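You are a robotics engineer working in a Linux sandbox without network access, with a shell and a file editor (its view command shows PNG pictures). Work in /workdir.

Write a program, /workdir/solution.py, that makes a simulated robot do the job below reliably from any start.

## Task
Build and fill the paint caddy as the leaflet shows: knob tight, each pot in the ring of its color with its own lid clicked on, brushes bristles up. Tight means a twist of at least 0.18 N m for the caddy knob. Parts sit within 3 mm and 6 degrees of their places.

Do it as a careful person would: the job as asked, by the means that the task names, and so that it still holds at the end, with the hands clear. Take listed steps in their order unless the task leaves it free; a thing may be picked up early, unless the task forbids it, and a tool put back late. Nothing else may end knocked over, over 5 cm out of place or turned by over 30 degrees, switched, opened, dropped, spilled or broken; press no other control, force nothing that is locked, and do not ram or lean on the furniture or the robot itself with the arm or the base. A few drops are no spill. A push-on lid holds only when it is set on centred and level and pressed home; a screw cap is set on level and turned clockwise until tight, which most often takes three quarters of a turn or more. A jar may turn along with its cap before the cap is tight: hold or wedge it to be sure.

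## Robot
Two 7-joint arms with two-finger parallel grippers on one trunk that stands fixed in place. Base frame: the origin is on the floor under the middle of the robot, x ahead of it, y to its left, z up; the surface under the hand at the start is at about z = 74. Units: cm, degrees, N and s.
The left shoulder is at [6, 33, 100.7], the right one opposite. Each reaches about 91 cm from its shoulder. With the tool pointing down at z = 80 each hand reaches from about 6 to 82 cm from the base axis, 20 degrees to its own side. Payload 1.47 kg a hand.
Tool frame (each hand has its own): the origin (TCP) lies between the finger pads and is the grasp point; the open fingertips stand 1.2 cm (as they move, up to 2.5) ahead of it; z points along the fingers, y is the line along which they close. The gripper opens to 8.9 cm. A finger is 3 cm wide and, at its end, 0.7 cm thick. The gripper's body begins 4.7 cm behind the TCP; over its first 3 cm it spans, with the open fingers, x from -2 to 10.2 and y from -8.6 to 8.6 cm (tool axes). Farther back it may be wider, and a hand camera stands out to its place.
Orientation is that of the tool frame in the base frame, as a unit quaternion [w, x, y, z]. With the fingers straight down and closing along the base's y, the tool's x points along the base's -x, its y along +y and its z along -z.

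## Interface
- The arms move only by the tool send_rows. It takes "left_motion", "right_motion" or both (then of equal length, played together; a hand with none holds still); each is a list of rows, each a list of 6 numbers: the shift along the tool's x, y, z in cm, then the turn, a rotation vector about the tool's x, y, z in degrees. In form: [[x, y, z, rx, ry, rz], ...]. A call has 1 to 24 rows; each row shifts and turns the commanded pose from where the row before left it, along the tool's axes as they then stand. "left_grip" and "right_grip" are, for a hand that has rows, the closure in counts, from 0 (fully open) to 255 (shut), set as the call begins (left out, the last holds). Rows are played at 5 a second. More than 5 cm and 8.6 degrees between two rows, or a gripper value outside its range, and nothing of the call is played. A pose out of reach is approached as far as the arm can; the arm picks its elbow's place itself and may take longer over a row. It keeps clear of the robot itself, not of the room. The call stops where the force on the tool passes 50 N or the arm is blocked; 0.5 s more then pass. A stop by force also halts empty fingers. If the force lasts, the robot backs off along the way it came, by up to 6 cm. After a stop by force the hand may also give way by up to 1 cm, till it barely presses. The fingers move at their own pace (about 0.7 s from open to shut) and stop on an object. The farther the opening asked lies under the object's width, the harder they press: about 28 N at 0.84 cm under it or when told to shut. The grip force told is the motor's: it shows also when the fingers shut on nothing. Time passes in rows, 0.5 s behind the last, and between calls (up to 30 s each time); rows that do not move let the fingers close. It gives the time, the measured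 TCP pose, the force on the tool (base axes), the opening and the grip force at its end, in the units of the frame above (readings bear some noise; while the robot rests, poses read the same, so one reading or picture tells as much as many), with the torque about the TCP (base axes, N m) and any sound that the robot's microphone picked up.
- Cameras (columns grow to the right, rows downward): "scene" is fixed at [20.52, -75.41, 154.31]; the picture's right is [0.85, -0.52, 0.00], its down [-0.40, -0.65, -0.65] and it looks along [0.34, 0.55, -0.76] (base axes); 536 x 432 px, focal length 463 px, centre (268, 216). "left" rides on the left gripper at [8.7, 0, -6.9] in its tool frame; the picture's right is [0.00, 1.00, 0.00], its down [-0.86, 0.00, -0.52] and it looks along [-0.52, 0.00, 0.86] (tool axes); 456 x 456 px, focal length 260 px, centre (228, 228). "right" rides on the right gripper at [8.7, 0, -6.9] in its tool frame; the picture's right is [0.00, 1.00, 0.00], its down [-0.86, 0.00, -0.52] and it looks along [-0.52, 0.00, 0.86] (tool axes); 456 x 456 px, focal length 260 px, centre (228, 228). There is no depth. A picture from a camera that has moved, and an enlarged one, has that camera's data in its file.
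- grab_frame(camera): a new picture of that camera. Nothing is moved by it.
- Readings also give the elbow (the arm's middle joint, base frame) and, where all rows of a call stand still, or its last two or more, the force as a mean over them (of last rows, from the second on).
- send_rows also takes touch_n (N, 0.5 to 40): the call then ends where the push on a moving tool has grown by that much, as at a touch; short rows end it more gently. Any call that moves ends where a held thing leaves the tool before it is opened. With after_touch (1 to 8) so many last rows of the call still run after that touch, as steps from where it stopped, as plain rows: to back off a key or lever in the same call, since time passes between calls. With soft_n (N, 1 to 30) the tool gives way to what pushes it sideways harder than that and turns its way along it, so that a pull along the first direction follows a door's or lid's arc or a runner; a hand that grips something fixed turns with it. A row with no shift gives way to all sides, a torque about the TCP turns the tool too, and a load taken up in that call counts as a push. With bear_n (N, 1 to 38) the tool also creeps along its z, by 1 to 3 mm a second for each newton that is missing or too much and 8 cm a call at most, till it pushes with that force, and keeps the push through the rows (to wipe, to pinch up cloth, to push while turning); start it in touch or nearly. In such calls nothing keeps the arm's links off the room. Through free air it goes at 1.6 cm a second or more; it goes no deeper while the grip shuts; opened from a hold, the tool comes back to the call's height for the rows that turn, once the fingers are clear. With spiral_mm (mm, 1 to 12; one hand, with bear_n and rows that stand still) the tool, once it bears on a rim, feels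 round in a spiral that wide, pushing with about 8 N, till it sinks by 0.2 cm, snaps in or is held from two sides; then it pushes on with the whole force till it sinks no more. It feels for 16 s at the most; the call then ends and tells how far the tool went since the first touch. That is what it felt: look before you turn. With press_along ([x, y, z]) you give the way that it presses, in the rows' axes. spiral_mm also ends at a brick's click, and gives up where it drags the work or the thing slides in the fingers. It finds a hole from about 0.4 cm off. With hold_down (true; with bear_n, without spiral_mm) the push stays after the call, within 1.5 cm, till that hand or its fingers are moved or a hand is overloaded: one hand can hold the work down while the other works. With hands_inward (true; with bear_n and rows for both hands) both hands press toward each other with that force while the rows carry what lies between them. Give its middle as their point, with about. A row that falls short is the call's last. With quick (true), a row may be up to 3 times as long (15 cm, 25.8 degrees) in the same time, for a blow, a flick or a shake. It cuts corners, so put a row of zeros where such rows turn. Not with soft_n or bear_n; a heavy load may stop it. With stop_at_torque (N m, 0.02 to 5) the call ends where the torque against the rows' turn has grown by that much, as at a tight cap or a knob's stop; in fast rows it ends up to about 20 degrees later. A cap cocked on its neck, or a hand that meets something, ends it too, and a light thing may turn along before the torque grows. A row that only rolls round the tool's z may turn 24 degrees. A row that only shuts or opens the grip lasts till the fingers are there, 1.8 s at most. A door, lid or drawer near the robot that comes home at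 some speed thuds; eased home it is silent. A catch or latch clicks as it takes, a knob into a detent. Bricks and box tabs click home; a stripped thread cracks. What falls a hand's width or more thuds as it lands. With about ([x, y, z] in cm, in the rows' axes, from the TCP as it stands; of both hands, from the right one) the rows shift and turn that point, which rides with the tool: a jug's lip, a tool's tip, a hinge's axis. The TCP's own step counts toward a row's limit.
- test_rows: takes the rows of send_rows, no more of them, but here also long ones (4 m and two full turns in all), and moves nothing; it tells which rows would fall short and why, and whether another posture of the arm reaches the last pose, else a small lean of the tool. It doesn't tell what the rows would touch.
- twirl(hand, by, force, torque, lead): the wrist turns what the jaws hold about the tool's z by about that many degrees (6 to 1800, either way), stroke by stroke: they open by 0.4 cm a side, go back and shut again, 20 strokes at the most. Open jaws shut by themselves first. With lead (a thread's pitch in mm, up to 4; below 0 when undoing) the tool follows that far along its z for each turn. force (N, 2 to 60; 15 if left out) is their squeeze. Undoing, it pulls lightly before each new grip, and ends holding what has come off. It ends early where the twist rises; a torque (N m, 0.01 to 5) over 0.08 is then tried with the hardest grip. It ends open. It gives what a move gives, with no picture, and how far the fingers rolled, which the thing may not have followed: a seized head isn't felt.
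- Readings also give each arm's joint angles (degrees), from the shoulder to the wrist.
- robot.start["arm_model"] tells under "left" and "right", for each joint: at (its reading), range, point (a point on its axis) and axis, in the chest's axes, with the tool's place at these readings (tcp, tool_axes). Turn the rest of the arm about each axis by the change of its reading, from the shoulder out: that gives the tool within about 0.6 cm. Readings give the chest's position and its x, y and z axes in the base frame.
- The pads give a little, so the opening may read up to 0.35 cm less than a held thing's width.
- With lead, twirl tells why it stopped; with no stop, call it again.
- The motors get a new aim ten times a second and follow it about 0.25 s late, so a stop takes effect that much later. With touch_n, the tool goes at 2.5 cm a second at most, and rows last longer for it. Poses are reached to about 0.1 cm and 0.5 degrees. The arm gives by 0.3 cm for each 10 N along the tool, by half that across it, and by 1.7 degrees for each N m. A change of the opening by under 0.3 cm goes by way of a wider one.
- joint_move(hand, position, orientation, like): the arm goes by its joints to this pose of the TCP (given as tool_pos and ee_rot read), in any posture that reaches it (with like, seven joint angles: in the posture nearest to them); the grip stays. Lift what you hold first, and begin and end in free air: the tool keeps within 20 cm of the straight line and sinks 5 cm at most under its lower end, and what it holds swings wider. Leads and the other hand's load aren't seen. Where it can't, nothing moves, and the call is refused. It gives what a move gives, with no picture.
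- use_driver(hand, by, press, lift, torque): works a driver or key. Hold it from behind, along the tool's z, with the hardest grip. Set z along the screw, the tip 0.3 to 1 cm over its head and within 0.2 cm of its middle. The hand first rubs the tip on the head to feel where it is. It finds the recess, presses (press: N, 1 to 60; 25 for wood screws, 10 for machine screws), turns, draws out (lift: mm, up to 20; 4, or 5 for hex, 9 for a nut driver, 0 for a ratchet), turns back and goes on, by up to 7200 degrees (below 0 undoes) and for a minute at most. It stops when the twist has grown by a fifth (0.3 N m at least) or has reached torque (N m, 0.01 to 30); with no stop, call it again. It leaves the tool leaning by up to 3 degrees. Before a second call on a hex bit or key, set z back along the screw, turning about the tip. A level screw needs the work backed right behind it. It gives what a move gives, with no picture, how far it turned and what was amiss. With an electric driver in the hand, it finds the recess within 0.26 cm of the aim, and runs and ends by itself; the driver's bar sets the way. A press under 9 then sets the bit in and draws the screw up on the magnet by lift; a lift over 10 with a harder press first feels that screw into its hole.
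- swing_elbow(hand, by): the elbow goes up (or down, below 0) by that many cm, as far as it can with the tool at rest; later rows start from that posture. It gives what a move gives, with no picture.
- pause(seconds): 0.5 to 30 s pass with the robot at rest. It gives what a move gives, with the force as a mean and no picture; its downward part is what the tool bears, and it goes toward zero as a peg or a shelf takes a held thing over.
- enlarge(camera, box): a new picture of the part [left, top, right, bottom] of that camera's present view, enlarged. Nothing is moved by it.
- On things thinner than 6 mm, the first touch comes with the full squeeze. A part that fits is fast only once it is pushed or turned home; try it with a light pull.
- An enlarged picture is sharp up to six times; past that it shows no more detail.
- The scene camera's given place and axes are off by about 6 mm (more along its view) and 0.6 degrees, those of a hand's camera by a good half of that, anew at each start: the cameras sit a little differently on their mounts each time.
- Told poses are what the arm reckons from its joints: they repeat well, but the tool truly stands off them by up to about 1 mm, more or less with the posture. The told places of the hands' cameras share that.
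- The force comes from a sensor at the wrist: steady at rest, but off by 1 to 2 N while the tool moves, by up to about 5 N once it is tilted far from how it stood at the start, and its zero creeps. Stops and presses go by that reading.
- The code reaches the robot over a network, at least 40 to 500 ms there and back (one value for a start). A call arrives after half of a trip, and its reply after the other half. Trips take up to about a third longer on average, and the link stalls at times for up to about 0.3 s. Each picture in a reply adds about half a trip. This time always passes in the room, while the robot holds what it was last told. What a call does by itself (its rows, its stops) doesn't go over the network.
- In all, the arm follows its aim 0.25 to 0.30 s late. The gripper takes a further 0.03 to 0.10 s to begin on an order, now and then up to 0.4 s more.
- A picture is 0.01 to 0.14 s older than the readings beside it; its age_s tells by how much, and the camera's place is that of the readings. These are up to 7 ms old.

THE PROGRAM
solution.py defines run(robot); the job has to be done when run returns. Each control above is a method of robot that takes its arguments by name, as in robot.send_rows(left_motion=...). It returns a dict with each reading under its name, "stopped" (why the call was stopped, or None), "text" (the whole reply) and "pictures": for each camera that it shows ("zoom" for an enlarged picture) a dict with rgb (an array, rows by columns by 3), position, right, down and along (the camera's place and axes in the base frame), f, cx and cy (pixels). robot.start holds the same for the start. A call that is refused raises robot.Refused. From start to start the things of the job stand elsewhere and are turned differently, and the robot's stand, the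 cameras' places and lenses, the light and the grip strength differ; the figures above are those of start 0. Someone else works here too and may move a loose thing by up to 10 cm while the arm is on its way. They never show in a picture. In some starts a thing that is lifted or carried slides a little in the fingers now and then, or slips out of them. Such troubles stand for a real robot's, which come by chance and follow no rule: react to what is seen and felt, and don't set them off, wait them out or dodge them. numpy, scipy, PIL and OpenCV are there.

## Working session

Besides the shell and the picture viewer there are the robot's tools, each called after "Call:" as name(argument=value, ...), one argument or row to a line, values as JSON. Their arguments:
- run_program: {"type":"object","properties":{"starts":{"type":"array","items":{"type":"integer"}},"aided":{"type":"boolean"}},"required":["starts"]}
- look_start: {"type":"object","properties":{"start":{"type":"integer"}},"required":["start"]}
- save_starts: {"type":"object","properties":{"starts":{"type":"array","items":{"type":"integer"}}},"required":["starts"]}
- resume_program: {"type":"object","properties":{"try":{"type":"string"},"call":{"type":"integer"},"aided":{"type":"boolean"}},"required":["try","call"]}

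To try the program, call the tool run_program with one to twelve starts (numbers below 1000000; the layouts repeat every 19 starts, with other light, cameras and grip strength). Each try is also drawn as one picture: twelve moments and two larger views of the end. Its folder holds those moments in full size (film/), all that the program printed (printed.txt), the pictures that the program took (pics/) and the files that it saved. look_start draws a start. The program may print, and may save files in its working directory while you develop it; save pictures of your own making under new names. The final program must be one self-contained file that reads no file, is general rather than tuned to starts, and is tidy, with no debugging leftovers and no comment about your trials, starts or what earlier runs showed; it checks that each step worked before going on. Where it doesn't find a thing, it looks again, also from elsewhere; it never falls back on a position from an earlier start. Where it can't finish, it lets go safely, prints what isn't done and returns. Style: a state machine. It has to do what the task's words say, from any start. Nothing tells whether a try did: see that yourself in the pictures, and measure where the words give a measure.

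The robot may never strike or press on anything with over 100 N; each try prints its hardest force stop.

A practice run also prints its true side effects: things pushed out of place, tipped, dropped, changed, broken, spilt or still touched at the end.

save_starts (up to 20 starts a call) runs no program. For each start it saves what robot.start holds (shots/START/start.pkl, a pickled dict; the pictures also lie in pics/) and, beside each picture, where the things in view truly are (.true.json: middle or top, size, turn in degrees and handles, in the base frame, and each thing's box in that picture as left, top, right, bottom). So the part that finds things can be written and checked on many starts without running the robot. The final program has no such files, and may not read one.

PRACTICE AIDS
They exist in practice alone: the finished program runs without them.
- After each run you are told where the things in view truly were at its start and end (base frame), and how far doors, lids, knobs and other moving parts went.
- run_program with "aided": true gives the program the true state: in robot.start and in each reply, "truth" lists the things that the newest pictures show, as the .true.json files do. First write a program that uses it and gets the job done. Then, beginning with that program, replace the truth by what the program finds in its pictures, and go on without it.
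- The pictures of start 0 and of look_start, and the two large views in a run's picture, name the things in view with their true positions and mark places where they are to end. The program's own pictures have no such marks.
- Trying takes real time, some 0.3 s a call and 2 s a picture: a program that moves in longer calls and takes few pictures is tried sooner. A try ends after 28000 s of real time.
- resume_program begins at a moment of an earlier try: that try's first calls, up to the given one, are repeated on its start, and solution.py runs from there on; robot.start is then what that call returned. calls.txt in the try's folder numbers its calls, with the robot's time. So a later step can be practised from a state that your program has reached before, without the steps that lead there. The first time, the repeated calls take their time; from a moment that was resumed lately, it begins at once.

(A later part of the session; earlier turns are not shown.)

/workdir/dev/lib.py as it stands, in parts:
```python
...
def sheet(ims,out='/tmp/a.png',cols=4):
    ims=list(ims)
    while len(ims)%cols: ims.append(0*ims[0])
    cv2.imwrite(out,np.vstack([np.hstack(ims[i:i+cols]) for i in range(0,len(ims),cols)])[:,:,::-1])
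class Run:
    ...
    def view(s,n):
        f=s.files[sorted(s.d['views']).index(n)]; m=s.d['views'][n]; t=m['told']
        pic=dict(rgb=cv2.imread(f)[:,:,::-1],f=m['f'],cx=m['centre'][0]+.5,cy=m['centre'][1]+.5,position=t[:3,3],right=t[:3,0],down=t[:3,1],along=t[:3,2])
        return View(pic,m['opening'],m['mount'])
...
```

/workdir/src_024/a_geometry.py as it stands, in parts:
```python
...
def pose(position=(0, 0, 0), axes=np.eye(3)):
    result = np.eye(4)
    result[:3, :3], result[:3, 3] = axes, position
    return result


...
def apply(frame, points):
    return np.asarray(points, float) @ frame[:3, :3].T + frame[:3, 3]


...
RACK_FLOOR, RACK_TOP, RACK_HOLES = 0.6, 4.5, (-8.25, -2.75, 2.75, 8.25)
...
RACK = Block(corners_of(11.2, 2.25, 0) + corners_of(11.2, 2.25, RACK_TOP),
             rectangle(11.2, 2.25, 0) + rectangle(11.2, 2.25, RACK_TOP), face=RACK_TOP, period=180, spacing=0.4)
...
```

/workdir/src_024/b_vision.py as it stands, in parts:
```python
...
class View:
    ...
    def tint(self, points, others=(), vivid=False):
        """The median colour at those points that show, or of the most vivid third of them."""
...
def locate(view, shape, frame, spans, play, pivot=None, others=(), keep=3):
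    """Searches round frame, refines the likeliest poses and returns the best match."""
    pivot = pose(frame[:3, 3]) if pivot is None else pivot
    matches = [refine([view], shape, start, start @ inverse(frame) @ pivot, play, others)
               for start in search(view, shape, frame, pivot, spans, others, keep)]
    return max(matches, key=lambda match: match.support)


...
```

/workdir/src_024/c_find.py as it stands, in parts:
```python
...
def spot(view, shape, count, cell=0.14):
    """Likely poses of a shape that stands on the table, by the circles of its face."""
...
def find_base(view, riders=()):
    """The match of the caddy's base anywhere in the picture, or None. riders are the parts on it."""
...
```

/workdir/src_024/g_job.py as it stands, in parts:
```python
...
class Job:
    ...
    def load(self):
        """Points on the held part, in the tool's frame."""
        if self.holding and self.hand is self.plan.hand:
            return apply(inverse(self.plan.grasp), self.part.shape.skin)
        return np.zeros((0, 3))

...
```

Call:
run_program(
  starts=[119,120,121,122,123,124,125,126,127,128,129,130],
)

```text
start 119: the program ran to its end; ended at 1186 s after 615 calls; force stops 0; side effects: none; picture: runs/024_start119/film.png
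truly, at the start (base frame, cm): caddy base middle [62.2, 0.8, 81.0], turned 5.0 degrees; red paint pot middle [61.8, 20.8, 75.9], turned -101.0 degrees; orange paint pot middle [38.4, 12.4, 75.9], turned -64.0 degrees; yellow paint pot middle [68.0, 16.2, 75.9], turned 14.0 degrees; green paint pot middle [53.6, 16.4, 75.9], turned 175.0 degrees; blue paint pot middle [29.8, 16.7, 75.9], turned -178.0 degrees; purple paint pot middle [61.7, 27.1, 75.9], turned 123.0 degrees; spacer tube middle [76.9, 34.4, 76.6], turned -90.0 degrees; brush holder middle [58.1, 43.3, 74.9], turned -80.0 degrees; carrying grip middle [45.4, 5.7, 76.0], turned -118.0 degrees; chubby brush middle [65.2, -18.1, 83.1], turned 92.0 degrees; chubby brush middle [65.5, -23.6, 83.1], turned 162.0 degrees; chubby brush middle [65.7, -29.1, 83.1], turned -128.0 degrees; chubby brush middle [65.9, -34.6, 83.1], turned -58.0 degrees; red pot lid middle [53.2, -15.3, 74.6], turned 92.0 degrees; orange pot lid middle [54.6, -22.3, 74.6], turned -169.0 degrees
truly, at the end (base frame, cm): caddy base middle [62.2, 0.7, 81.0], turned 5.0 degrees; red paint pot middle [62.8, -6.5, 77.7], turned -96.0 degrees; orange paint pot middle [68.8, -2.4, 77.7], turned -105.0 degrees; yellow paint pot middle [68.2, 4.8, 77.7], turned 31.0 degrees; green paint pot middle [61.6, 8.0, 77.7], turned 142.0 degrees; blue paint pot middle [55.6, 3.9, 77.7], turned 125.0 degrees; purple paint pot middle [56.2, -3.5, 77.7], turned 121.0 degrees; spacer tube middle [62.1, 0.7, 78.4], turned -144.0 degrees; brush holder middle [62.2, 0.7, 81.9], turned -85.0 degrees; carrying grip middle [62.2, 0.8, 84.8], turned -169.0 degrees; chubby brush middle [64.2, 3.2, 84.3], turned 80.0 degrees; chubby brush middle [64.7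, -1.4, 84.3], turned 75.0 degrees; chubby brush middle [59.8, 2.8, 84.3], turned -125.0 degrees; chubby brush middle [60.1, -1.6, 84.3], turned -10.0 degrees; red pot lid middle [62.8, -6.5, 79.5], turned 134.0 degrees; orange pot lid middle [68.8, -2.4, 79.5], turned -96.0 degrees
Trouble: the left hand did not get where it was sent (stopped in row 9 (left hand): the held thing left the tool; the commanded pose is now the measured one)
The caddy is built and filled.

start 120: the program ran to its end; ended at 1407 s after 655 calls; force stops 0; side effects: none; picture: runs/024_start120/film.png
truly, at the start (base frame, cm): caddy base middle [60.2, -11.1, 81.0], turned -82.0 degrees; red paint pot middle [53.9, 5.4, 75.9], turned -41.0 degrees; orange paint pot middle [79.2, 18.0, 75.9], turned 134.0 degrees; yellow paint pot middle [51.6, 28.3, 75.9], turned -7.0 degrees; green paint pot middle [48.3, 13.4, 75.9], turned -76.0 degrees; blue paint pot middle [64.6, 31.3, 75.9], turned 88.0 degrees; purple paint pot middle [40.0, 25.8, 75.9], turned 157.0 degrees; spacer tube middle [39.7, -13.2, 76.6], turned 113.0 degrees; brush holder middle [39.2, 11.7, 74.9], turned -147.0 degrees; carrying grip middle [57.2, 24.6, 76.0], turned 87.0 degrees; chubby brush middle [64.0, -27.4, 83.1], turned 88.0 degrees; chubby brush middle [63.8, -32.9, 83.1], turned 158.0 degrees; chubby brush middle [63.6, -38.4, 83.1], turned -132.0 degrees; chubby brush middle [63.4, -43.9, 83.1], turned -62.0 degrees; red pot lid middle [42.4, -24.3, 74.6], turned -77.0 degrees; orange pot lid middle [75.6, -43.5, 74.6], turned -59.0 degrees
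truly, at the end (base frame, cm): caddy base middle [60.2, -11.1, 81.0], turned -82.0 degrees; red paint pot middle [53.0, -12.2, 77.7], turned -40.0 degrees; orange paint pot middle [57.6, -17.8, 77.7], turned 142.0 degrees; yellow paint pot middle [64.8, -16.8, 77.7], turned 8.0 degrees; green paint pot middle [67.5, -10.1, 77.7], turned -145.0 degrees; purple paint pot middle [55.8, -5.4, 77.7], turned -113.0 degrees; spacer tube middle [60.2, -11.1, 78.4], turned 44.0 degrees; brush holder middle [60.2, -11.1, 81.9], turned -82.0 degrees; carrying grip middle [60.2, -11.2, 84.8], turned 50.0 degrees; chubby brush middle [62.2, -8.5, 84.3], turned 98.0 degrees; chubby brush middle [62.8, -13.1, 84.3], turned 78.0 degrees; chubby brush middle [57.7, -9.2, 84.3], turned -121.0 degrees; chubby brush middle [58.4, -13.6, 84.3], turned 0.0 degrees; red pot lid middle [53.0, -12.2, 79.5], turned -54.0 degrees; orange pot lid middle [57.6, -17.8, 79.5], turned 131.0 degrees; yellow pot lid middle [64.8, -16.8, 79.5], turned -21.0 degrees
Trouble: the right hand did not get where it was sent (stopped in row 15 (right hand): the held thing left the tool; the commanded pose is now the measured one)
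Trouble: the left hand did not get where it was sent (stopped in row 9 (left hand): the held thing left the tool; the commanded pose is now the measured one)
The caddy is built and filled.

start 121: the program ran to its end; ended at 939 s after 525 calls; force stops 0; side effects: none; picture: runs/024_start121/film.png
truly, at the start (base frame, cm): caddy base middle [60.8, 1.7, 81.0], turned -87.0 degrees; red paint pot middle [63.4, 51.9, 75.9], turned -102.0 degrees; orange paint pot middle [45.0, 36.7, 75.9], turned -150.0 degrees; yellow paint pot middle [51.8, 43.2, 75.9], turned -127.0 degrees; green paint pot middle [59.7, 24.0, 75.9], turned -17.0 degrees; blue paint pot middle [44.1, 6.7, 75.9], turned -36.0 degrees; purple paint pot middle [40.3, 18.4, 75.9], turned -151.0 degrees; spacer tube middle [49.2, 26.1, 76.6], turned 81.0 degrees; brush holder middle [71.3, 18.9, 74.9], turned -106.0 degrees; carrying grip middle [67.7, 27.6, 76.0], turned -51.0 degrees; chubby brush middle [63.3, -17.1, 83.1], turned 91.0 degrees; chubby brush middle [63.4, -22.6, 83.1], turned 161.0 degrees; chubby brush middle [63.5, -28.1, 83.1], turned -129.0 degrees; chubby brush middle [63.6, -33.6, 83.1], turned -59.0 degrees; red pot lid middle [41.1, -31.9, 74.6], turned 29.0 degrees; orange pot lid middle [79.3, -35.1, 74.6], turned -54.0 degrees
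truly, at the end (base frame, cm): caddy base middle [60.8, 1.7, 81.0], turned -87.0 degrees; red paint pot middle [53.5, 1.4, 77.7], turned -144.0 degrees; orange paint pot middle [57.5, -4.7, 77.7], turned 115.0 degrees; yellow paint pot middle [64.8, -4.4, 77.7], turned 123.0 degrees; green paint pot middle [68.1, 2.1, 77.7], turned 23.0 degrees; blue paint pot middle [64.1, 8.3, 77.7], turned -71.0 degrees; purple paint pot middle [56.8, 7.9, 77.7], turned -50.0 degrees; spacer tube middle [60.8, 1.8, 78.4], turned 59.0 degrees; brush holder middle [60.8, 1.7, 81.9], turned -177.0 degrees; carrying grip middle [60.8, 1.7, 84.8], turned -83.0 degrees; chubby brush middle [63.0, 4.1, 84.3], turned 77.0 degrees; chubby brush middle [63.1, -0.5, 84.3], turned 71.0 degrees; chubby brush middle [58.4, 3.9, 84.3], turned -129.0 degrees; chubby brush middle [58.7, -0.6, 84.3], turned -14.0 degrees; red pot lid middle [53.5, 1.4, 79.5], turned 166.0 degrees; orange pot lid middle [57.5, -4.7, 79.5], turned 8.0 degrees
The caddy is built and filled.

start 122: the program ran to its end; ended at 1269 s after 657 calls; force stops 0; side effects: none; picture: runs/024_start122/film.png
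truly, at the start (base frame, cm): caddy base middle [62.0, 3.0, 81.0], turned -90.0 degrees; red paint pot middle [70.7, 36.4, 75.9], turned 163.0 degrees; orange paint pot middle [58.2, 29.0, 75.9], turned -101.0 degrees; yellow paint pot middle [60.9, 18.2, 75.9], turned -129.0 degrees; green paint pot middle [73.5, 47.1, 75.9], turned -121.0 degrees; blue paint pot middle [57.8, 35.5, 75.9], turned -39.0 degrees; purple paint pot middle [41.2, 26.7, 75.9], turned -143.0 degrees; spacer tube middle [35.3, 34.4, 76.6], turned 74.0 degrees; brush holder middle [51.7, 44.8, 74.9], turned 21.0 degrees; carrying grip middle [71.5, 29.1, 76.0], turned 49.0 degrees; chubby brush middle [68.8, -14.2, 83.1], turned 91.0 degrees; chubby brush middle [68.8, -19.7, 83.1], turned 161.0 degrees; chubby brush middle [68.9, -25.2, 83.1], turned -129.0 degrees; chubby brush middle [68.9, -30.7, 83.1], turned -59.0 degrees; red pot lid middle [54.7, -22.5, 74.6], turned 55.0 degrees; orange pot lid middle [42.6, -11.6, 74.6], turned -172.0 degrees
truly, at the end (base frame, cm): caddy base middle [62.0, 3.0, 81.0], turned -90.0 degrees; red paint pot middle [54.7, 3.0, 77.7], turned 134.0 degrees; orange paint pot middle [58.3, -3.2, 77.7], turned 166.0 degrees; green paint pot middle [69.3, 3.0, 77.7], turned -167.0 degrees; blue paint pot middle [65.7, 9.3, 77.7], turned -62.0 degrees; purple paint pot middle [58.4, 9.3, 77.7], turned -61.0 degrees; spacer tube middle [62.0, 3.1, 78.4], turned -151.0 degrees; brush holder middle [62.0, 3.0, 81.9], turned -90.0 degrees; carrying grip middle [62.0, 3.0, 84.8], turned 3.0 degrees; chubby brush middle [64.3, 5.3, 84.3], turned 76.0 degrees; chubby brush middle [64.3, 0.8, 84.3], turned 56.0 degrees; chubby brush middle [59.8, 5.3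, 84.3], turned -145.0 degrees; chubby brush middle [59.7, 0.8, 84.3], turned -15.0 degrees; red pot lid middle [54.7, 3.0, 79.5], turned 171.0 degrees; orange pot lid middle [58.3, -3.2, 79.5], turned -112.0 degrees; yellow pot lid middle [65.6, -3.3, 79.5], turned -98.0 degrees
Trouble: the left hand did not get where it was sent (stopped in row 14 (left hand): the held thing left the tool; the commanded pose is now the measured one)
Trouble: the right hand did not get where it was sent (stopped in row 13 (right hand): the held thing left the tool; the commanded pose is now the measured one)
The caddy is built and filled.

start 123: the program ran to its end; ended at 1191 s after 615 calls; force stops 0; side effects: none; picture: runs/024_start123/film.png
truly, at the start (base frame, cm): caddy base middle [57.0, -7.0, 81.0], turned -90.0 degrees; red paint pot middle [59.4, 17.5, 75.9], turned 140.0 degrees; orange paint pot middle [78.5, 19.5, 75.9], turned 4.0 degrees; yellow paint pot middle [61.2, 8.0, 75.9], turned -115.0 degrees; green paint pot middle [80.2, 31.7, 75.9], turned -142.0 degrees; blue paint pot middle [34.4, 6.8, 75.9], turned 167.0 degrees; purple paint pot middle [37.1, 22.7, 75.9], turned -89.0 degrees; spacer tube middle [73.3, 4.4, 76.6], turned 73.0 degrees; brush holder middle [68.5, 32.1, 74.9], turned -101.0 degrees; carrying grip middle [48.8, 31.6, 76.0], turned 29.0 degrees; chubby brush middle [58.3, -25.3, 83.1], turned 102.0 degrees; chubby brush middle [59.4, -30.7, 83.1], turned 172.0 degrees; chubby brush middle [60.5, -36.1, 83.1], turned -118.0 degrees; chubby brush middle [61.7, -41.5, 83.1], turned -48.0 degrees; red pot lid middle [46.9, -43.0, 74.6], turned -157.0 degrees; orange pot lid middle [48.2, -26.3, 74.6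], turned -135.0 degrees
truly, at the end (base frame, cm): caddy base middle [57.0, -7.0, 81.0], turned -90.0 degrees; red paint pot middle [49.8, -6.9, 77.7], turned 125.0 degrees; orange paint pot middle [53.4, -13.2, 77.7], turned 35.0 degrees; yellow paint pot middle [60.7, -13.3, 77.7], turned -84.0 degrees; green paint pot middle [64.4, -7.0, 77.7], turned 90.0 degrees; blue paint pot middle [60.7, -0.6, 77.7], turned -125.0 degrees; purple paint pot middle [53.4, -0.6, 77.7], turned -66.0 degrees; spacer tube middle [57.0, -6.9, 78.4], turned 21.0 degrees; brush holder middle [57.0, -7.0, 81.9], turned 180.0 degrees; carrying grip middle [57.0, -6.9, 84.8], turned 71.0 degrees; chubby brush middle [59.4, -4.7, 84.3], turned 90.0 degrees; chubby brush middle [59.3, -9.3, 84.3], turned 174.0 degrees; chubby brush middle [54.8, -4.6, 84.3], turned -129.0 degrees; chubby brush middle [54.8, -9.2, 84.3], turned 8.0 degrees; red pot lid middle [49.8, -6.9, 79.5], turned -113.0 degrees; orange pot lid middle [53.4, -13.2, 79.5], turned -74.0 degrees
Trouble: the brown carrying grip does not go into its place
The caddy is built and filled.

start 124: the program ran to its end; ended at 1019 s after 546 calls; force stops 0; side effects: none; picture: runs/024_start124/film.png
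truly, at the start (base frame, cm): caddy base middle [58.4, -7.9, 81.0], turned -93.0 degrees; red paint pot middle [45.0, 7.6, 75.9], turned -34.0 degrees; orange paint pot middle [38.2, 2.5, 75.9], turned -138.0 degrees; yellow paint pot middle [63.9, 10.1, 75.9], turned 67.0 degrees; green paint pot middle [67.1, 28.4, 75.9], turned -55.0 degrees; blue paint pot middle [53.0, 27.1, 75.9], turned 122.0 degrees; purple paint pot middle [59.6, 35.0, 75.9], turned -59.0 degrees; spacer tube middle [40.1, 16.9, 76.6], turned 69.0 degrees; brush holder middle [62.1, 20.8, 74.9], turned 178.0 degrees; carrying grip middle [40.2, 36.6, 76.0], turned 56.0 degrees; chubby brush middle [62.1, -25.6, 83.1], turned 95.0 degrees; chubby brush middle [62.5, -31.1, 83.1], turned 165.0 degrees; chubby brush middle [63.0, -36.6, 83.1], turned -125.0 degrees; chubby brush middle [63.4, -42.1, 83.1], turned -55.0 degrees; red pot lid middle [36.2, -31.3, 74.6], turned -105.0 degrees; orange pot lid middle [71.2, -26.3, 74.6], turned -60.0 degrees
truly, at the end (base frame, cm): caddy base middle [58.4, -7.9, 81.0], turned -93.0 degrees; red paint pot middle [51.1, -7.4, 77.7], turned -52.0 degrees; orange paint pot middle [54.4, -13.9, 77.7], turned -89.0 degrees; yellow paint pot middle [61.7, -14.4, 77.7], turned 102.0 degrees; green paint pot middle [65.7, -8.2, 77.7], turned -80.0 degrees; blue paint pot middle [62.4, -1.8, 77.7], turned 51.0 degrees; purple paint pot middle [55.1, -1.4, 77.7], turned -159.0 degrees; spacer tube middle [58.4, -7.8, 78.4], turned 42.0 degrees; brush holder middle [58.4, -7.9, 81.9], turned 87.0 degrees; carrying grip middle [58.4, -7.9, 84.8], turned 83.0 degrees; chubby brush middle [60.8, -5.7, 84.3], turned 86.0 degrees; chubby brush middle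 [60.5, -10.3, 84.3], turned 67.0 degrees; chubby brush middle [56.3, -5.5, 84.3], turned -132.0 degrees; chubby brush middle [56.1, -10.0, 84.3], turned -3.0 degrees; red pot lid middle [51.1, -7.4, 79.5], turned 88.0 degrees; orange pot lid middle [54.4, -13.9, 79.5], turned 19.0 degrees
The caddy is built and filled.

start 125: the program ran to its end; ended at 1092 s after 552 calls; force stops 0; side effects: none; picture: runs/024_start125/film.png
truly, at the start (base frame, cm): caddy base middle [61.6, 0.9, 81.0], turned -91.0 degrees; red paint pot middle [75.9, 6.8, 75.9], turned -23.0 degrees; orange paint pot middle [75.3, 18.6, 75.9], turned 122.0 degrees; yellow paint pot middle [66.4, 35.0, 75.9], turned 57.0 degrees; green paint pot middle [86.7, 25.9, 75.9], turned 67.0 degrees; blue paint pot middle [37.8, 0.3, 75.9], turned 47.0 degrees; purple paint pot middle [43.4, 21.1, 75.9], turned -51.0 degrees; spacer tube middle [44.6, 1.6, 76.6], turned 158.0 degrees; brush holder middle [58.6, 25.2, 74.9], turned -168.0 degrees; carrying grip middle [77.4, -8.7, 76.0], turned -135.0 degrees; chubby brush middle [70.0, -19.7, 83.1], turned 90.0 degrees; chubby brush middle [70.0, -25.3, 83.1], turned 160.0 degrees; chubby brush middle [70.0, -30.8, 83.1], turned -130.0 degrees; chubby brush middle [70.0, -36.3, 83.1], turned -60.0 degrees; red pot lid middle [66.4, -44.3, 74.6], turned -130.0 degrees; orange pot lid middle [74.1, -43.4, 74.6], turned 76.0 degrees
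truly, at the end (base frame, cm): caddy base middle [61.6, 1.0, 81.0], turned -91.0 degrees; red paint pot middle [54.4, 1.1, 77.7], turned -39.0 degrees; orange paint pot middle [58.0, -5.3, 77.7], turned 159.0 degrees; yellow paint pot middle [65.3, -5.3, 77.7], turned -42.0 degrees; green paint pot middle [69.0, 0.9, 77.7], turned -8.0 degrees; blue paint pot middle [65.4, 7.3, 77.7], turned 17.0 degrees; purple paint pot middle [58.1, 7.3, 77.7], turned 61.0 degrees; spacer tube middle [61.7, 1.0, 78.4], turned 163.0 degrees; brush holder middle [61.7, 0.9, 81.9], turned 89.0 degrees; carrying grip middle [61.7, 0.9, 84.8], turned -113.0 degrees; chubby brush middle [64.0, 3.2, 84.3], turned 83.0 degrees; chubby brush middle [63.9, -1.4, 84.3], turned 70.0 degrees; chubby brush middle [59.5, 3.3, 84.3], turned -138.0 degrees; chubby brush middle [59.4, -1.2, 84.3], turned -14.0 degrees; red pot lid middle [54.4, 1.1, 79.5], turned -131.0 degrees; orange pot lid middle [58.0, -5.3, 79.5], turned -167.0 degrees
The caddy is built and filled.

start 126: the program ran to its end; ended at 1018 s after 538 calls; force stops 0; side effects: none; picture: runs/024_start126/film.png
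truly, at the start (base frame, cm): caddy base middle [56.9, -9.2, 81.0], turned -91.0 degrees; red paint pot middle [47.6, 18.3, 75.9], turned -129.0 degrees; orange paint pot middle [42.3, 30.5, 75.9], turned -148.0 degrees; yellow paint pot middle [42.4, -2.1, 75.9], turned 15.0 degrees; green paint pot middle [55.3, 10.9, 75.9], turned 82.0 degrees; blue paint pot middle [30.6, 7.2, 75.9], turned 121.0 degrees; purple paint pot middle [61.5, 15.9, 75.9], turned 70.0 degrees; spacer tube middle [49.3, 9.9, 76.6], turned 66.0 degrees; brush holder middle [71.4, 19.7, 74.9], turned -70.0 degrees; carrying grip middle [69.3, 28.1, 76.0], turned 58.0 degrees; chubby brush middle [65.6, -24.5, 83.1], turned 92.0 degrees; chubby brush middle [65.8, -30.0, 83.1], turned 162.0 degrees; chubby brush middle [65.9, -35.5, 83.1], turned -128.0 degrees; chubby brush middle [66.1, -41.0, 83.1], turned -58.0 degrees; red pot lid middle [52.0, -25.0, 74.6], turned 39.0 degrees; orange pot lid middle [34.0, -32.9, 74.6], turned 131.0 degrees
truly, at the end (base frame, cm): caddy base middle [56.9, -9.1, 81.0], turned -91.0 degrees; red paint pot middle [49.6, -9.0, 77.7], turned -138.0 degrees; orange paint pot middle [53.2, -15.4, 77.7], turned 76.0 degrees; green paint pot middle [64.2, -9.2, 77.7], turned 89.0 degrees; blue paint pot middle [60.6, -2.8, 77.7], turned 157.0 degrees; purple paint pot middle [53.4, -2.8, 77.7], turned 53.0 degrees; spacer tube middle [56.8, -9.1, 78.4], turned 69.0 degrees; brush holder middle [56.9, -9.2, 81.9], turned 179.0 degrees; carrying grip middle [56.9, -9.2, 84.8], turned 19.0 degrees; chubby brush middle [59.3, -6.9, 84.3], turned 92.0 degrees; chubby brush middle [59.2, -11.5, 84.3], turned 73.0 degrees; chubby brush middle [54.7, -6.8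, 84.3], turned -128.0 degrees; chubby brush middle [54.7, -11.4, 84.3], turned -6.0 degrees; red pot lid middle [49.6, -9.0, 79.5], turned 38.0 degrees; orange pot lid middle [53.2, -15.4, 79.5], turned 39.0 degrees; yellow pot lid middle [60.5, -15.5, 79.5], turned -42.0 degrees
The caddy is built and filled.

start 127: the program ran to its end; ended at 1163 s after 615 calls; force stops 0; side effects: none; picture: runs/024_start127/film.png
truly, at the start (base frame, cm): caddy base middle [55.3, -10.2, 81.0], turned -89.0 degrees; red paint pot middle [70.1, 4.6, 75.9], turned -67.0 degrees; orange paint pot middle [55.4, 22.2, 75.9], turned 51.0 degrees; yellow paint pot middle [57.7, 36.2, 75.9], turned 49.0 degrees; green paint pot middle [80.1, 28.3, 75.9], turned 128.0 degrees; blue paint pot middle [54.0, 5.0, 75.9], turned -78.0 degrees; purple paint pot middle [55.2, 13.8, 75.9], turned -150.0 degrees; spacer tube middle [66.9, 21.4, 76.6], turned 174.0 degrees; brush holder middle [38.2, 16.3, 74.9], turned -68.0 degrees; carrying grip middle [40.7, 29.4, 76.0], turned -90.0 degrees; chubby brush middle [66.0, -28.4, 83.1], turned 91.0 degrees; chubby brush middle [66.1, -33.9, 83.1], turned 161.0 degrees; chubby brush middle [66.3, -39.4, 83.1], turned -129.0 degrees; chubby brush middle [66.4, -44.9, 83.1], turned -59.0 degrees; red pot lid middle [46.1, -50.1, 74.6], turned -157.0 degrees; orange pot lid middle [50.2, -41.8, 74.6], turned 39.0 degrees
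truly, at the end (base frame, cm): caddy base middle [55.3, -10.2, 81.0], turned -89.0 degrees; red paint pot middle [48.1, -10.2, 77.7], turned -74.0 degrees; orange paint pot middle [51.8, -16.5, 77.7], turned -8.0 degrees; green paint pot middle [62.6, -10.0, 77.7], turned 1.0 degrees; blue paint pot middle [58.9, -3.7, 77.7], turned -99.0 degrees; purple paint pot middle [51.6, -3.9, 77.7], turned 136.0 degrees; spacer tube middle [55.3, -10.2, 78.4], turned 150.0 degrees; brush holder middle [55.3, -10.1, 81.9], turned 1.0 degrees; carrying grip middle [55.3, -10.2, 84.8], turned 0.0 degrees; chubby brush middle [57.6, -7.9, 84.3], turned 91.0 degrees; chubby brush middle [57.6, -12.5, 84.3], turned 71.0 degrees; chubby brush middle [53.0, -8.0, 84.3], turned -128.0 degrees; chubby brush middle [53.1, -12.5, 84.3], turned 0.0 degrees; red pot lid middle [48.1, -10.2, 79.5], turned -104.0 degrees; orange pot lid middle [51.8, -16.5, 79.5], turned 145.0 degrees; yellow pot lid middle [59.1, -16.4, 79.5], turned 6.0 degrees
Trouble: the fingers did not close on the gold knob
The caddy is built and filled.

start 128: the program ran to its end; ended at 1209 s after 559 calls; force stops 0; side effects: none; picture: runs/024_start128/film.png
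truly, at the start (base frame, cm): caddy base middle [63.7, -3.1, 81.0], turned 79.0 degrees; red paint pot middle [76.2, 24.9, 75.9], turned 48.0 degrees; orange paint pot middle [48.0, -20.2, 75.9], turned 123.0 degrees; yellow paint pot middle [46.5, 14.0, 75.9], turned 173.0 degrees; green paint pot middle [54.5, 44.5, 75.9], turned 7.0 degrees; blue paint pot middle [56.3, 34.0, 75.9], turned -147.0 degrees; purple paint pot middle [70.7, 37.4, 75.9], turned -84.0 degrees; spacer tube middle [77.5, 12.8, 76.6], turned 167.0 degrees; brush holder middle [65.9, 22.2, 74.9], turned -110.0 degrees; carrying grip middle [66.3, 30.6, 76.0], turned 28.0 degrees; chubby brush middle [69.8, -24.5, 83.1], turned 80.0 degrees; chubby brush middle [68.9, -29.9, 83.1], turned 150.0 degrees; chubby brush middle [67.9, -35.3, 83.1], turned -140.0 degrees; chubby brush middle [66.9, -40.7, 83.1], turned -70.0 degrees; red pot lid middle [49.4, -39.9, 74.6], turned 151.0 degrees; orange pot lid middle [52.0, -29.6, 74.6], turned -52.0 degrees
truly, at the end (base frame, cm): caddy base middle [63.7, -3.0, 81.0], turned 79.0 degrees; red paint pot middle [70.9, -4.4, 77.7], turned 15.0 degrees; orange paint pot middle [68.5, 2.5, 77.7], turned 97.0 degrees; yellow paint pot middle [61.4, 3.9, 77.7], turned 87.0 degrees; green paint pot middle [56.6, -1.6, 77.7], turned -50.0 degrees; blue paint pot middle [59.0, -8.5, 77.7], turned 128.0 degrees; purple paint pot middle [66.2, -9.9, 77.7], turned -126.0 degrees; spacer tube middle [63.7, -3.1, 78.4], turned 134.0 degrees; brush holder middle [63.7, -3.0, 81.9], turned -100.0 degrees; carrying grip middle [63.8, -3.0, 84.8], turned -3.0 degrees; chubby brush middle [66.4, -1.2, 84.3], turned 65.0 degrees; chubby brush middle [65.5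, -5.7, 84.3], turned 60.0 degrees; chubby brush middle [62.0, -0.4, 84.3], turned -148.0 degrees; chubby brush middle [61.1, -4.8, 84.3], turned -25.0 degrees; red pot lid middle [70.9, -4.4, 79.5], turned -77.0 degrees; orange pot lid middle [68.5, 2.5, 79.5], turned 177.0 degrees
The caddy is built and filled.

start 129: the program ran to its end; ended at 90 s after 65 calls; force stops 0; side effects: none; picture: runs/024_start129/film.png
truly, at the start (base frame, cm): caddy base middle [67.3, -6.7, 81.0], turned -89.0 degrees; red paint pot middle [60.4, 19.4, 75.9], turned -113.0 degrees; orange paint pot middle [51.5, 3.5, 75.9], turned 154.0 degrees; yellow paint pot middle [89.5, 18.2, 75.9], turned 24.0 degrees; green paint pot middle [48.4, 30.1, 75.9], turned 119.0 degrees; blue paint pot middle [75.3, 20.1, 75.9], turned 73.0 degrees; purple paint pot middle [45.3, 13.1, 75.9], turned -54.0 degrees; spacer tube middle [83.4, -10.7, 76.6], turned 41.0 degrees; brush holder middle [73.2, 37.8, 74.9], turned 71.0 degrees; carrying grip middle [68.6, 7.7, 76.0], turned 119.0 degrees; chubby brush middle [70.3, -24.4, 83.1], turned 106.0 degrees; chubby brush middle [71.8, -29.7, 83.1], turned 176.0 degrees; chubby brush middle [73.3, -35.0, 83.1], turned -114.0 degrees; chubby brush middle [74.8, -40.3, 83.1], turned -44.0 degrees; red pot lid middle [43.4, -31.4, 74.6], turned -1.0 degrees; orange pot lid middle [84.4, -37.0, 74.6], turned 103.0 degrees
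truly, at the end (base frame, cm): caddy base middle [67.3, -6.7, 81.0], turned -89.0 degrees; red paint pot middle [60.4, 19.4, 75.9], turned -113.0 degrees; orange paint pot middle [51.5, 3.5, 75.9], turned 154.0 degrees; yellow paint pot middle [89.5, 18.2, 75.9], turned 24.0 degrees; green paint pot middle [48.4, 30.1, 75.9], turned 119.0 degrees; blue paint pot middle [75.3, 20.1, 75.9], turned 73.0 degrees; purple paint pot middle [45.3, 13.1, 75.9], turned -54.0 degrees; spacer tube middle [83.4, -10.7, 76.6], turned 41.0 degrees; brush holder middle [73.2, 37.8, 74.9], turned 71.0 degrees; carrying grip middle [68.6, 7.7, 76.0], turned 119.0 degrees; chubby brush middle [70.3, -24.4, 83.1], turned 106.0 degrees; chubby brush middle [71.8, -29.7, 83.1], turned 176.0 degrees; chubby brush middle [73.3, -35.0, 83.1], turned -114.0 degrees; chubby brush middle [74.8, -40.3, 83.1], turned -44.0 degrees; red pot lid middle [43.4, -31.4, 74.6], turned -1.0 degrees; orange pot lid middle [84.4, -37.0, 74.6], turned 103.0 degrees
Not done: the base or the brush rack is not found; not in place: grey spacer, black brush holder, brown carrying grip, gold knob, red pot, orange pot, yellow pot, green pot, blue pot, purple pot, red lid, orange lid, yellow lid, green lid, blue lid, purple lid, teal brush, teal brush, teal brush, teal brush

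start 130: the program ran to its end; ended at 1097 s after 546 calls; force stops 0; side effects: none; picture: runs/024_start130/film.png
truly, at the start (base frame, cm): caddy base middle [57.3, 4.0, 81.0], turned -93.0 degrees; red paint pot middle [80.5, 32.4, 75.9], turned 79.0 degrees; orange paint pot middle [36.7, 30.3, 75.9], turned -171.0 degrees; yellow paint pot middle [34.8, -4.2, 75.9], turned -150.0 degrees; green paint pot middle [43.4, 45.9, 75.9], turned 44.0 degrees; blue paint pot middle [56.5, 48.6, 75.9], turned 62.0 degrees; purple paint pot middle [43.2, 31.3, 75.9], turned -99.0 degrees; spacer tube middle [72.7, 4.9, 76.6], turned 170.0 degrees; brush holder middle [64.5, 25.9, 74.9], turned 153.0 degrees; carrying grip middle [56.7, 41.3, 76.0], turned 36.0 degrees; chubby brush middle [61.7, -15.8, 83.1], turned 88.0 degrees; chubby brush middle [61.5, -21.3, 83.1], turned 158.0 degrees; chubby brush middle [61.4, -26.8, 83.1], turned -132.0 degrees; chubby brush middle [61.2, -32.3, 83.1], turned -62.0 degrees; red pot lid middle [44.8, -27.9, 74.6], turned -176.0 degrees; orange pot lid middle [42.0, -3.8, 74.6], turned 179.0 degrees
truly, at the end (base frame, cm): caddy base middle [57.3, 4.0, 81.0], turned -93.0 degrees; red paint pot middle [50.0, 4.5, 77.7], turned 38.0 degrees; orange paint pot middle [53.3, -2.0, 77.7], turned 36.0 degrees; green paint pot middle [64.6, 3.6, 77.7], turned 71.0 degrees; blue paint pot middle [61.3, 10.2, 77.7], turned -31.0 degrees; purple paint pot middle [54.0, 10.5, 77.7], turned -11.0 degrees; spacer tube middle [57.3, 4.1, 78.4], turned 154.0 degrees; brush holder middle [57.2, 4.0, 81.9], turned 87.0 degrees; carrying grip middle [57.3, 4.1, 84.8], turned -7.0 degrees; chubby brush middle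 [59.7, 6.3, 84.3], turned 72.0 degrees; chubby brush middle [59.4, 1.6, 84.3], turned 67.0 degrees; chubby brush middle [55.1, 6.5, 84.3], turned -141.0 degrees; chubby brush middle [54.9, 1.9, 84.3], turned -18.0 degrees; red pot lid middle [50.0, 4.5, 79.5], turned -134.0 degrees; orange pot lid middle [53.3, -2.0, 79.5], turned -147.0 degrees; yellow pot lid middle [60.6, -2.5, 79.5], turned 126.0 degrees
The caddy is built and filled.
```

```bash
cd /workdir; cat > dev/s9.py <<'E'
exec(open('/workdir/dev/lib.py').read())
r=Run(sys.argv[1]); ns=sorted(r.d['views']); ims=[]
for n in ns:
    v=r.view(n); b=find_base(v); out=[]
    rim = np.array([(x, y, RACK_TOP) for x in np.linspace(-10.4, 10.4, 9) for y in (-1.5, 1.5)])
    for frame in spot(v, RACK, 3, 0.25):
        m = locate(v, RACK, frame, (0.6, 0.4, 0, 0, 0, 3), (0.5, 0.5, 0.3, 0, 0, 3), frame)
        T=[v.tint(apply(m.pose,p)) for p in np.split(rim,3)]
        if m.support>0.35: out.append(f"{m.pose[:2,3].round(0)} s{m.support:.2f} v{m.seen:.2f} "+' '.join(f'{t.hue:.0f}/{t.saturation:.2f}' for t in T))
    if b or out: print(n,'base',b and round(b.support,2),out)
sheet([r.view(n).rgb for n in ns[::3][:12]],cols=4)
im=cv2.imread('/tmp/a.png'); cv2.imwrite('/tmp/a.png',cv2.resize(im,None,fx=.7,fy=.7,interpolation=cv2.INTER_AREA))
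E
OMP_NUM_THREADS=1 python3 dev/s9.py 024_start129 | cut -c1-200
```

```text
6 base 0.78 ['[62. 55.] s0.39 v1.00 252/0.05 262/0.07 352/0.10', '[51. 55.] s0.38 v1.00 16/0.12 336/0.06 240/0.07', '[31. 32.] s0.37 v1.00 220/0.05 16/0.18 15/0.16']
7 base None ['[62. 55.] s0.41 v1.00 260/0.07 223/0.07 343/0.10', '[52. 55.] s0.36 v1.00 5/0.14 324/0.06 249/0.06']
8 base 0.79 []
10 base 0.93 ['[77. 55.] s0.40 v1.00 330/0.07 260/0.06 310/0.07', '[79. 55.] s0.37 v1.00 0/0.08 233/0.09 40/0.20']
11 base None ['[77. 55.] s0.41 v1.00 340/0.07 233/0.09 350/0.07']
12 base 0.95 ['[65.  2.] s0.39 v0.92 22/0.48 272/0.47 220/0.08']
14 base 0.92 ['[28. 19.] s0.56 v0.75 19/0.26 13/0.18 nan/nan', '[32. 12.] s0.36 v0.98 220/0.21 21/0.26 10/0.19']
16 base 0.95 ['[70. -8.] s0.41 v1.00 50/0.18 34/0.47 20/0.12', '[63. -3.] s0.46 v1.00 25/0.74 3/0.37 28/0.07']
19 base 0.84 ['[ 72. -34.] s0.45 v0.69 102/0.14 54/0.28 61/0.21', '[ 72. -32.] s0.46 v0.70 53/0.27 72/0.24 54/0.23', '[ 70. -33.] s0.40 v0.94 160/0.24 98/0.09 85/0.12']
20 base 0.85 ['[ 72. -30.] s0.35 v0.64 54/0.27 56/0.25 170/0.24', '[ 72. -33.] s0.38 v0.62 nan/nan 56/0.26 55/0.24']
21 base None ['[ 68. -33.] s0.41 v0.77 95/0.13 81/0.11 nan/nan', '[ 70. -37.] s0.35 v0.88 192/0.30 84/0.13 198/0.27']
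23 base 0.87 ['[ 72. -32.] s0.75 v1.00 53/0.28 53/0.27 53/0.27', '[ 72. -30.] s0.63 v1.00 51/0.26 52/0.28 54/0.25', '[ 33. -31.] s0.36 v1.00 204/0.18 206/0.13 192/0.08']
24 base 0.92 ['[ 72. -30.] s0.53 v0.98 57/0.25 53/0.26 54/0.23', '[ 72. -32.] s0.68 v0.85 53/0.27 57/0.24 53/0.26', '[ 73. -36.] s0.58 v0.71 nan/nan 55/0.27 55/0.27']
25 base None ['[ 72. -32.] s0.75 v0.72 54/0.27 57/0.25 nan/nan', '[ 74. -37.] s0.55 v0.89 189/0.25 52/0.28 54/0.26']
27 base 0.94 ['[ 72. -32.] s0.77 v1.00 56/0.20 55/0.21 52/0.27', '[ 28. -21.] s0.50 v0.88 201/0.17 208/0.16 203/0.10', '[ 68. -34.] s0.40 v1.00 205/0.34 204/0.34 205/0.34']
28 base 0.96 ['[64. -4.] s0.40 v1.00 45/0.45 350/0.26 219/0.39']
29 base 0.96 ['[ 73. -33.] s0.74 v1.00 53/0.19 56/0.22 55/0.27', '[ 75. -31.] s0.47 v1.00 187/0.27 189/0.35 54/0.26']
32 base 0.92 ['[ 26. -12.] s0.42 v0.88 240/0.06 285/0.03 340/0.06']
33 base None ['[29. 27.] s0.47 v0.94 22/0.14 14/0.15 14/0.15', '[29. 14.] s0.41 v0.93 210/0.20 336/0.06 18/0.12']
34 base 0.51 []
36 base None ['[44. 56.] s0.37 v0.96 9/0.14 18/0.13 343/0.07']
40 base 0.94 ['[33. 23.] s0.41 v0.78 17/0.21 21/0.21 12/0.20', '[71. -7.] s0.47 v1.00 26/0.17 41/0.46 347/0.07', '[33. 27.] s0.36 v0.85 14/0.23 16/0.23 15/0.15']
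42 base 0.95 ['[71. -8.] s0.44 v1.00 26/0.23 49/0.44 31/0.16']
49 base 0.85 ['[ 30. -30.] s0.47 v1.00 208/0.32 207/0.31 208/0.25', '[ 30. -36.] s0.44 v1.00 208/0.35 207/0.35 202/0.28', '[ 30. -37.] s0.46 v1.00 208/0.34 209/0.33 202/0.31']
50 base 0.69 ['[ 29. -14.] s0.40 v0.93 208/0.23 206/0.39 205/0.36']
51 base None ['[ 30. -30.] s0.37 v1.00 208/0.34 208/0.30 210/0.27']
53 base None ['[ 73. -32.] s0.68 v1.00 53/0.28 57/0.20 69/0.07', '[ 68. -33.] s0.39 v1.00 108/0.11 106/0.08 152/0.21', '[ 32. -51.] s0.39 v1.00 206/0.18 200/0.17 200/0.12']
54 base None ['[ 68. -33.] s0.38 v1.00 100/0.10 90/0.08 151/0.24', '[ 73. -32.] s0.69 v1.00 55/0.26 62/0.17 79/0.07', '[ 72. -32.] s0.46 v1.00 52/0.28 42/0.17 73/0.08']
57 base 0.93 ['[ 73. -32.] s0.78 v1.00 60/0.18 57/0.24 53/0.23', '[ 74. -37.] s0.59 v1.00 174/0.24 56/0.20 53/0.23', '[ 77. -31.] s0.57 v1.00 205/0.33 201/0.31 200/0.31']
58 base 0.95 []
59 base 0.95 ['[ 73. -32.] s0.73 v1.00 62/0.17 53/0.26 52/0.26', '[ 74. -37.] s0.54 v1.00 181/0.26 58/0.20 50/0.24', '[ 75. -39.] s0.47 v1.00 172/0.25 53/0.24 56/0.22']
61 base None ['[ 72. -32.] s0.70 v0.96 54/0.26 58/0.20 75/0.14', '[ 68. -33.] s0.40 v0.94 191/0.12 186/0.21 205/0.33', '[ 73. -20.] s0.47 v1.00 55/0.20 195/0.41 90/0.14']
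62 base None ['[ 73. -32.] s0.72 v0.98 59/0.25 67/0.21 66/0.14', '[ 68. -33.] s0.37 v0.91 185/0.13 164/0.12 159/0.12', '[ 69. -31.] s0.37 v0.94 190/0.25 104/0.11 105/0.15']
```

View /tmp/a.png

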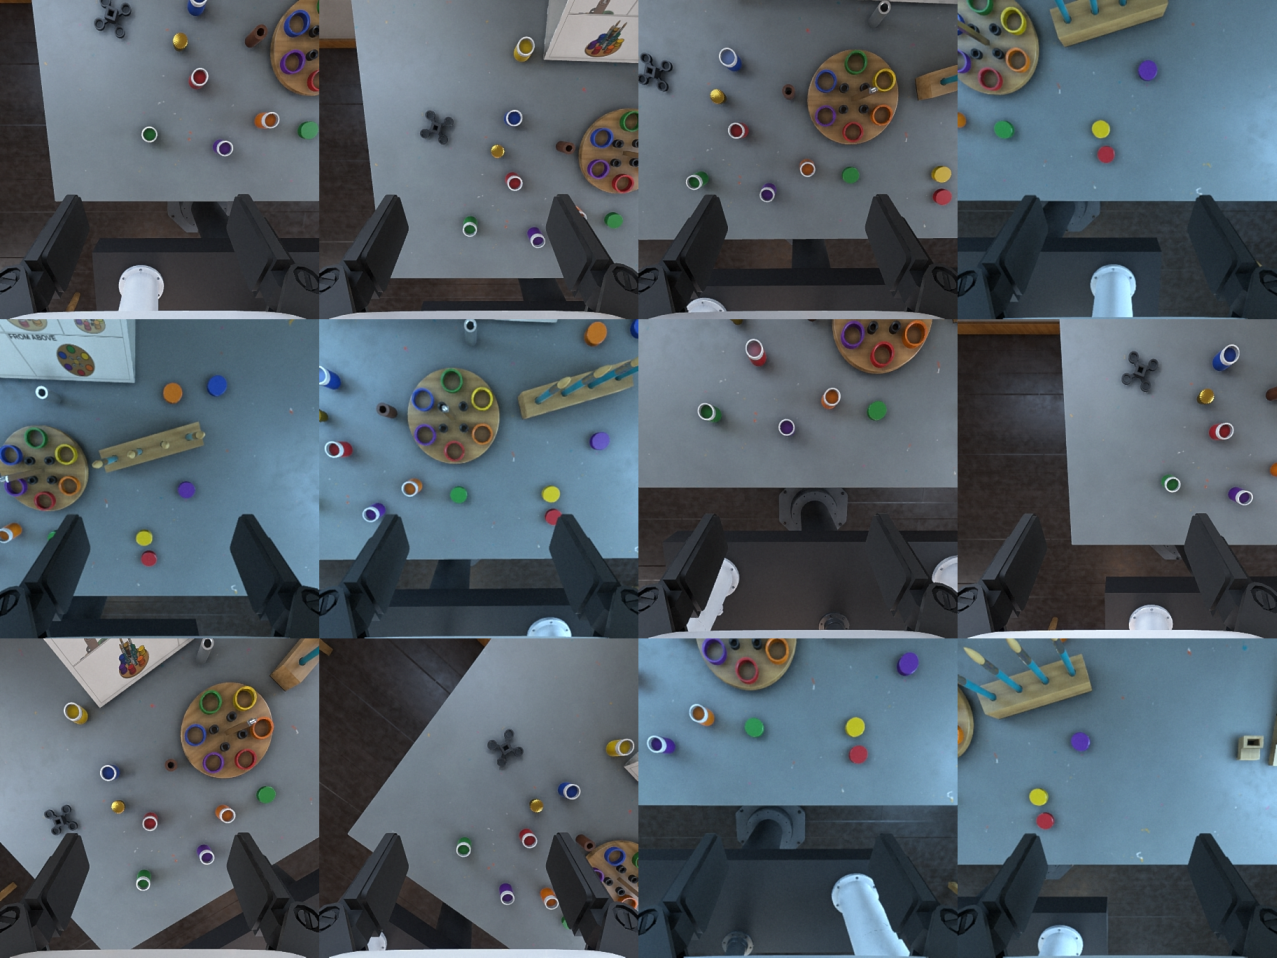

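Call:
save_starts(
  starts=[200,201,202,203,204,205,206,207,208,209,210,211,212,213,214,215,216,217,218,219],
)

```text
shots/200: start.pkl, pics/000_scene.true.json, pics/000_right.true.json, pics/000_left.true.json
shots/201: start.pkl, pics/000_scene.true.json, pics/000_right.true.json, pics/000_left.true.json
shots/202: start.pkl, pics/000_scene.true.json, pics/000_right.true.json, pics/000_left.true.json
shots/203: start.pkl, pics/000_scene.true.json, pics/000_right.true.json, pics/000_left.true.json
shots/204: start.pkl, pics/000_scene.true.json, pics/000_right.true.json, pics/000_left.true.json
shots/205: start.pkl, pics/000_scene.true.json, pics/000_right.true.json, pics/000_left.true.json
shots/206: start.pkl, pics/000_scene.true.json, pics/000_right.true.json, pics/000_left.true.json
shots/207: start.pkl, pics/000_scene.true.json, pics/000_right.true.json, pics/000_left.true.json
shots/208: start.pkl, pics/000_scene.true.json, pics/000_right.true.json, pics/000_left.true.json
shots/209: start.pkl, pics/000_scene.true.json, pics/000_right.true.json, pics/000_left.true.json
shots/210: start.pkl, pics/000_scene.true.json, pics/000_right.true.json, pics/000_left.true.json
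shots/211: start.pkl, pics/000_scene.true.json, pics/000_right.true.json, pics/000_left.true.json
shots/212: start.pkl, pics/000_scene.true.json, pics/000_right.true.json, pics/000_left.true.json
shots/213: start.pkl, pics/000_scene.true.json, pics/000_right.true.json, pics/000_left.true.json
shots/214: start.pkl, pics/000_scene.true.json, pics/000_right.true.json, pics/000_left.true.json
shots/215: start.pkl, pics/000_scene.true.json, pics/000_right.true.json, pics/000_left.true.json
shots/216: start.pkl, pics/000_scene.true.json, pics/000_right.true.json, pics/000_left.true.json
shots/217: start.pkl, pics/000_scene.true.json, pics/000_right.true.json, pics/000_left.true.json
shots/218: start.pkl, pics/000_scene.true.json, pics/000_right.true.json, pics/000_left.true.json
shots/219: start.pkl, pics/000_scene.true.json, pics/000_right.true.json, pics/000_left.true.json
```

```bash
cd /workdir; ls shots | tr '\n' ' '; ls runs/024_start129/pics | head -5; cat > dev/wb.py <<'E'
exec(open('/workdir/dev/lib.py').read())
def start_view(folder,hand):
    j=json.load(open(f'{folder}/000_{hand}.json')); return j
print(start_view('/workdir/runs/024_start129/pics','right'))
E
python3 dev/wb.py
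```

```text
0 1 10 11 12 13 14 15 16 17 18 2 200 201 202 203 204 205 206 207 208 209 210 211 212 213 214 215 216 217 218 219 3 4 5 6 7 8 9 000_left.json
000_left.png
000_right.json
000_right.png
000_scene.json
{'position': [35.55, -13.72, 111.1], 'right': [0.0002, 1.0, 0.0019], 'down': [0.8556, -0.0011, 0.5178], 'along': [0.5178, 0.0016, -0.8556], 'f': 259.8, 'cx': 228.0, 'cy': 228.0, 'age_s': 0.022}
```

Call:
save_starts(
  starts=[220,221,222,223,224,225,226,227,228,229,230,231,232,233,234,235,236,237,238,239],
)

```text
shots/220: start.pkl, pics/000_scene.true.json, pics/000_right.true.json, pics/000_left.true.json
shots/221: start.pkl, pics/000_scene.true.json, pics/000_right.true.json, pics/000_left.true.json
shots/222: start.pkl, pics/000_scene.true.json, pics/000_right.true.json, pics/000_left.true.json
shots/223: start.pkl, pics/000_scene.true.json, pics/000_right.true.json, pics/000_left.true.json
shots/224: start.pkl, pics/000_scene.true.json, pics/000_right.true.json, pics/000_left.true.json
shots/225: start.pkl, pics/000_scene.true.json, pics/000_right.true.json, pics/000_left.true.json
shots/226: start.pkl, pics/000_scene.true.json, pics/000_right.true.json, pics/000_left.true.json
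shots/227: start.pkl, pics/000_scene.true.json, pics/000_right.true.json, pics/000_left.true.json
shots/228: start.pkl, pics/000_scene.true.json, pics/000_right.true.json, pics/000_left.true.json
shots/229: start.pkl, pics/000_scene.true.json, pics/000_right.true.json, pics/000_left.true.json
shots/230: start.pkl, pics/000_scene.true.json, pics/000_right.true.json, pics/000_left.true.json
shots/231: start.pkl, pics/000_scene.true.json, pics/000_right.true.json, pics/000_left.true.json
shots/232: start.pkl, pics/000_scene.true.json, pics/000_right.true.json, pics/000_left.true.json
shots/233: start.pkl, pics/000_scene.true.json, pics/000_right.true.json, pics/000_left.true.json
shots/234: start.pkl, pics/000_scene.true.json, pics/000_right.true.json, pics/000_left.true.json
shots/235: start.pkl, pics/000_scene.true.json, pics/000_right.true.json, pics/000_left.true.json
shots/236: start.pkl, pics/000_scene.true.json, pics/000_right.true.json, pics/000_left.true.json
shots/237: start.pkl, pics/000_scene.true.json, pics/000_right.true.json, pics/000_left.true.json
shots/238: start.pkl, pics/000_scene.true.json, pics/000_right.true.json, pics/000_left.true.json
shots/239: start.pkl, pics/000_scene.true.json, pics/000_right.true.json, pics/000_left.true.json
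```

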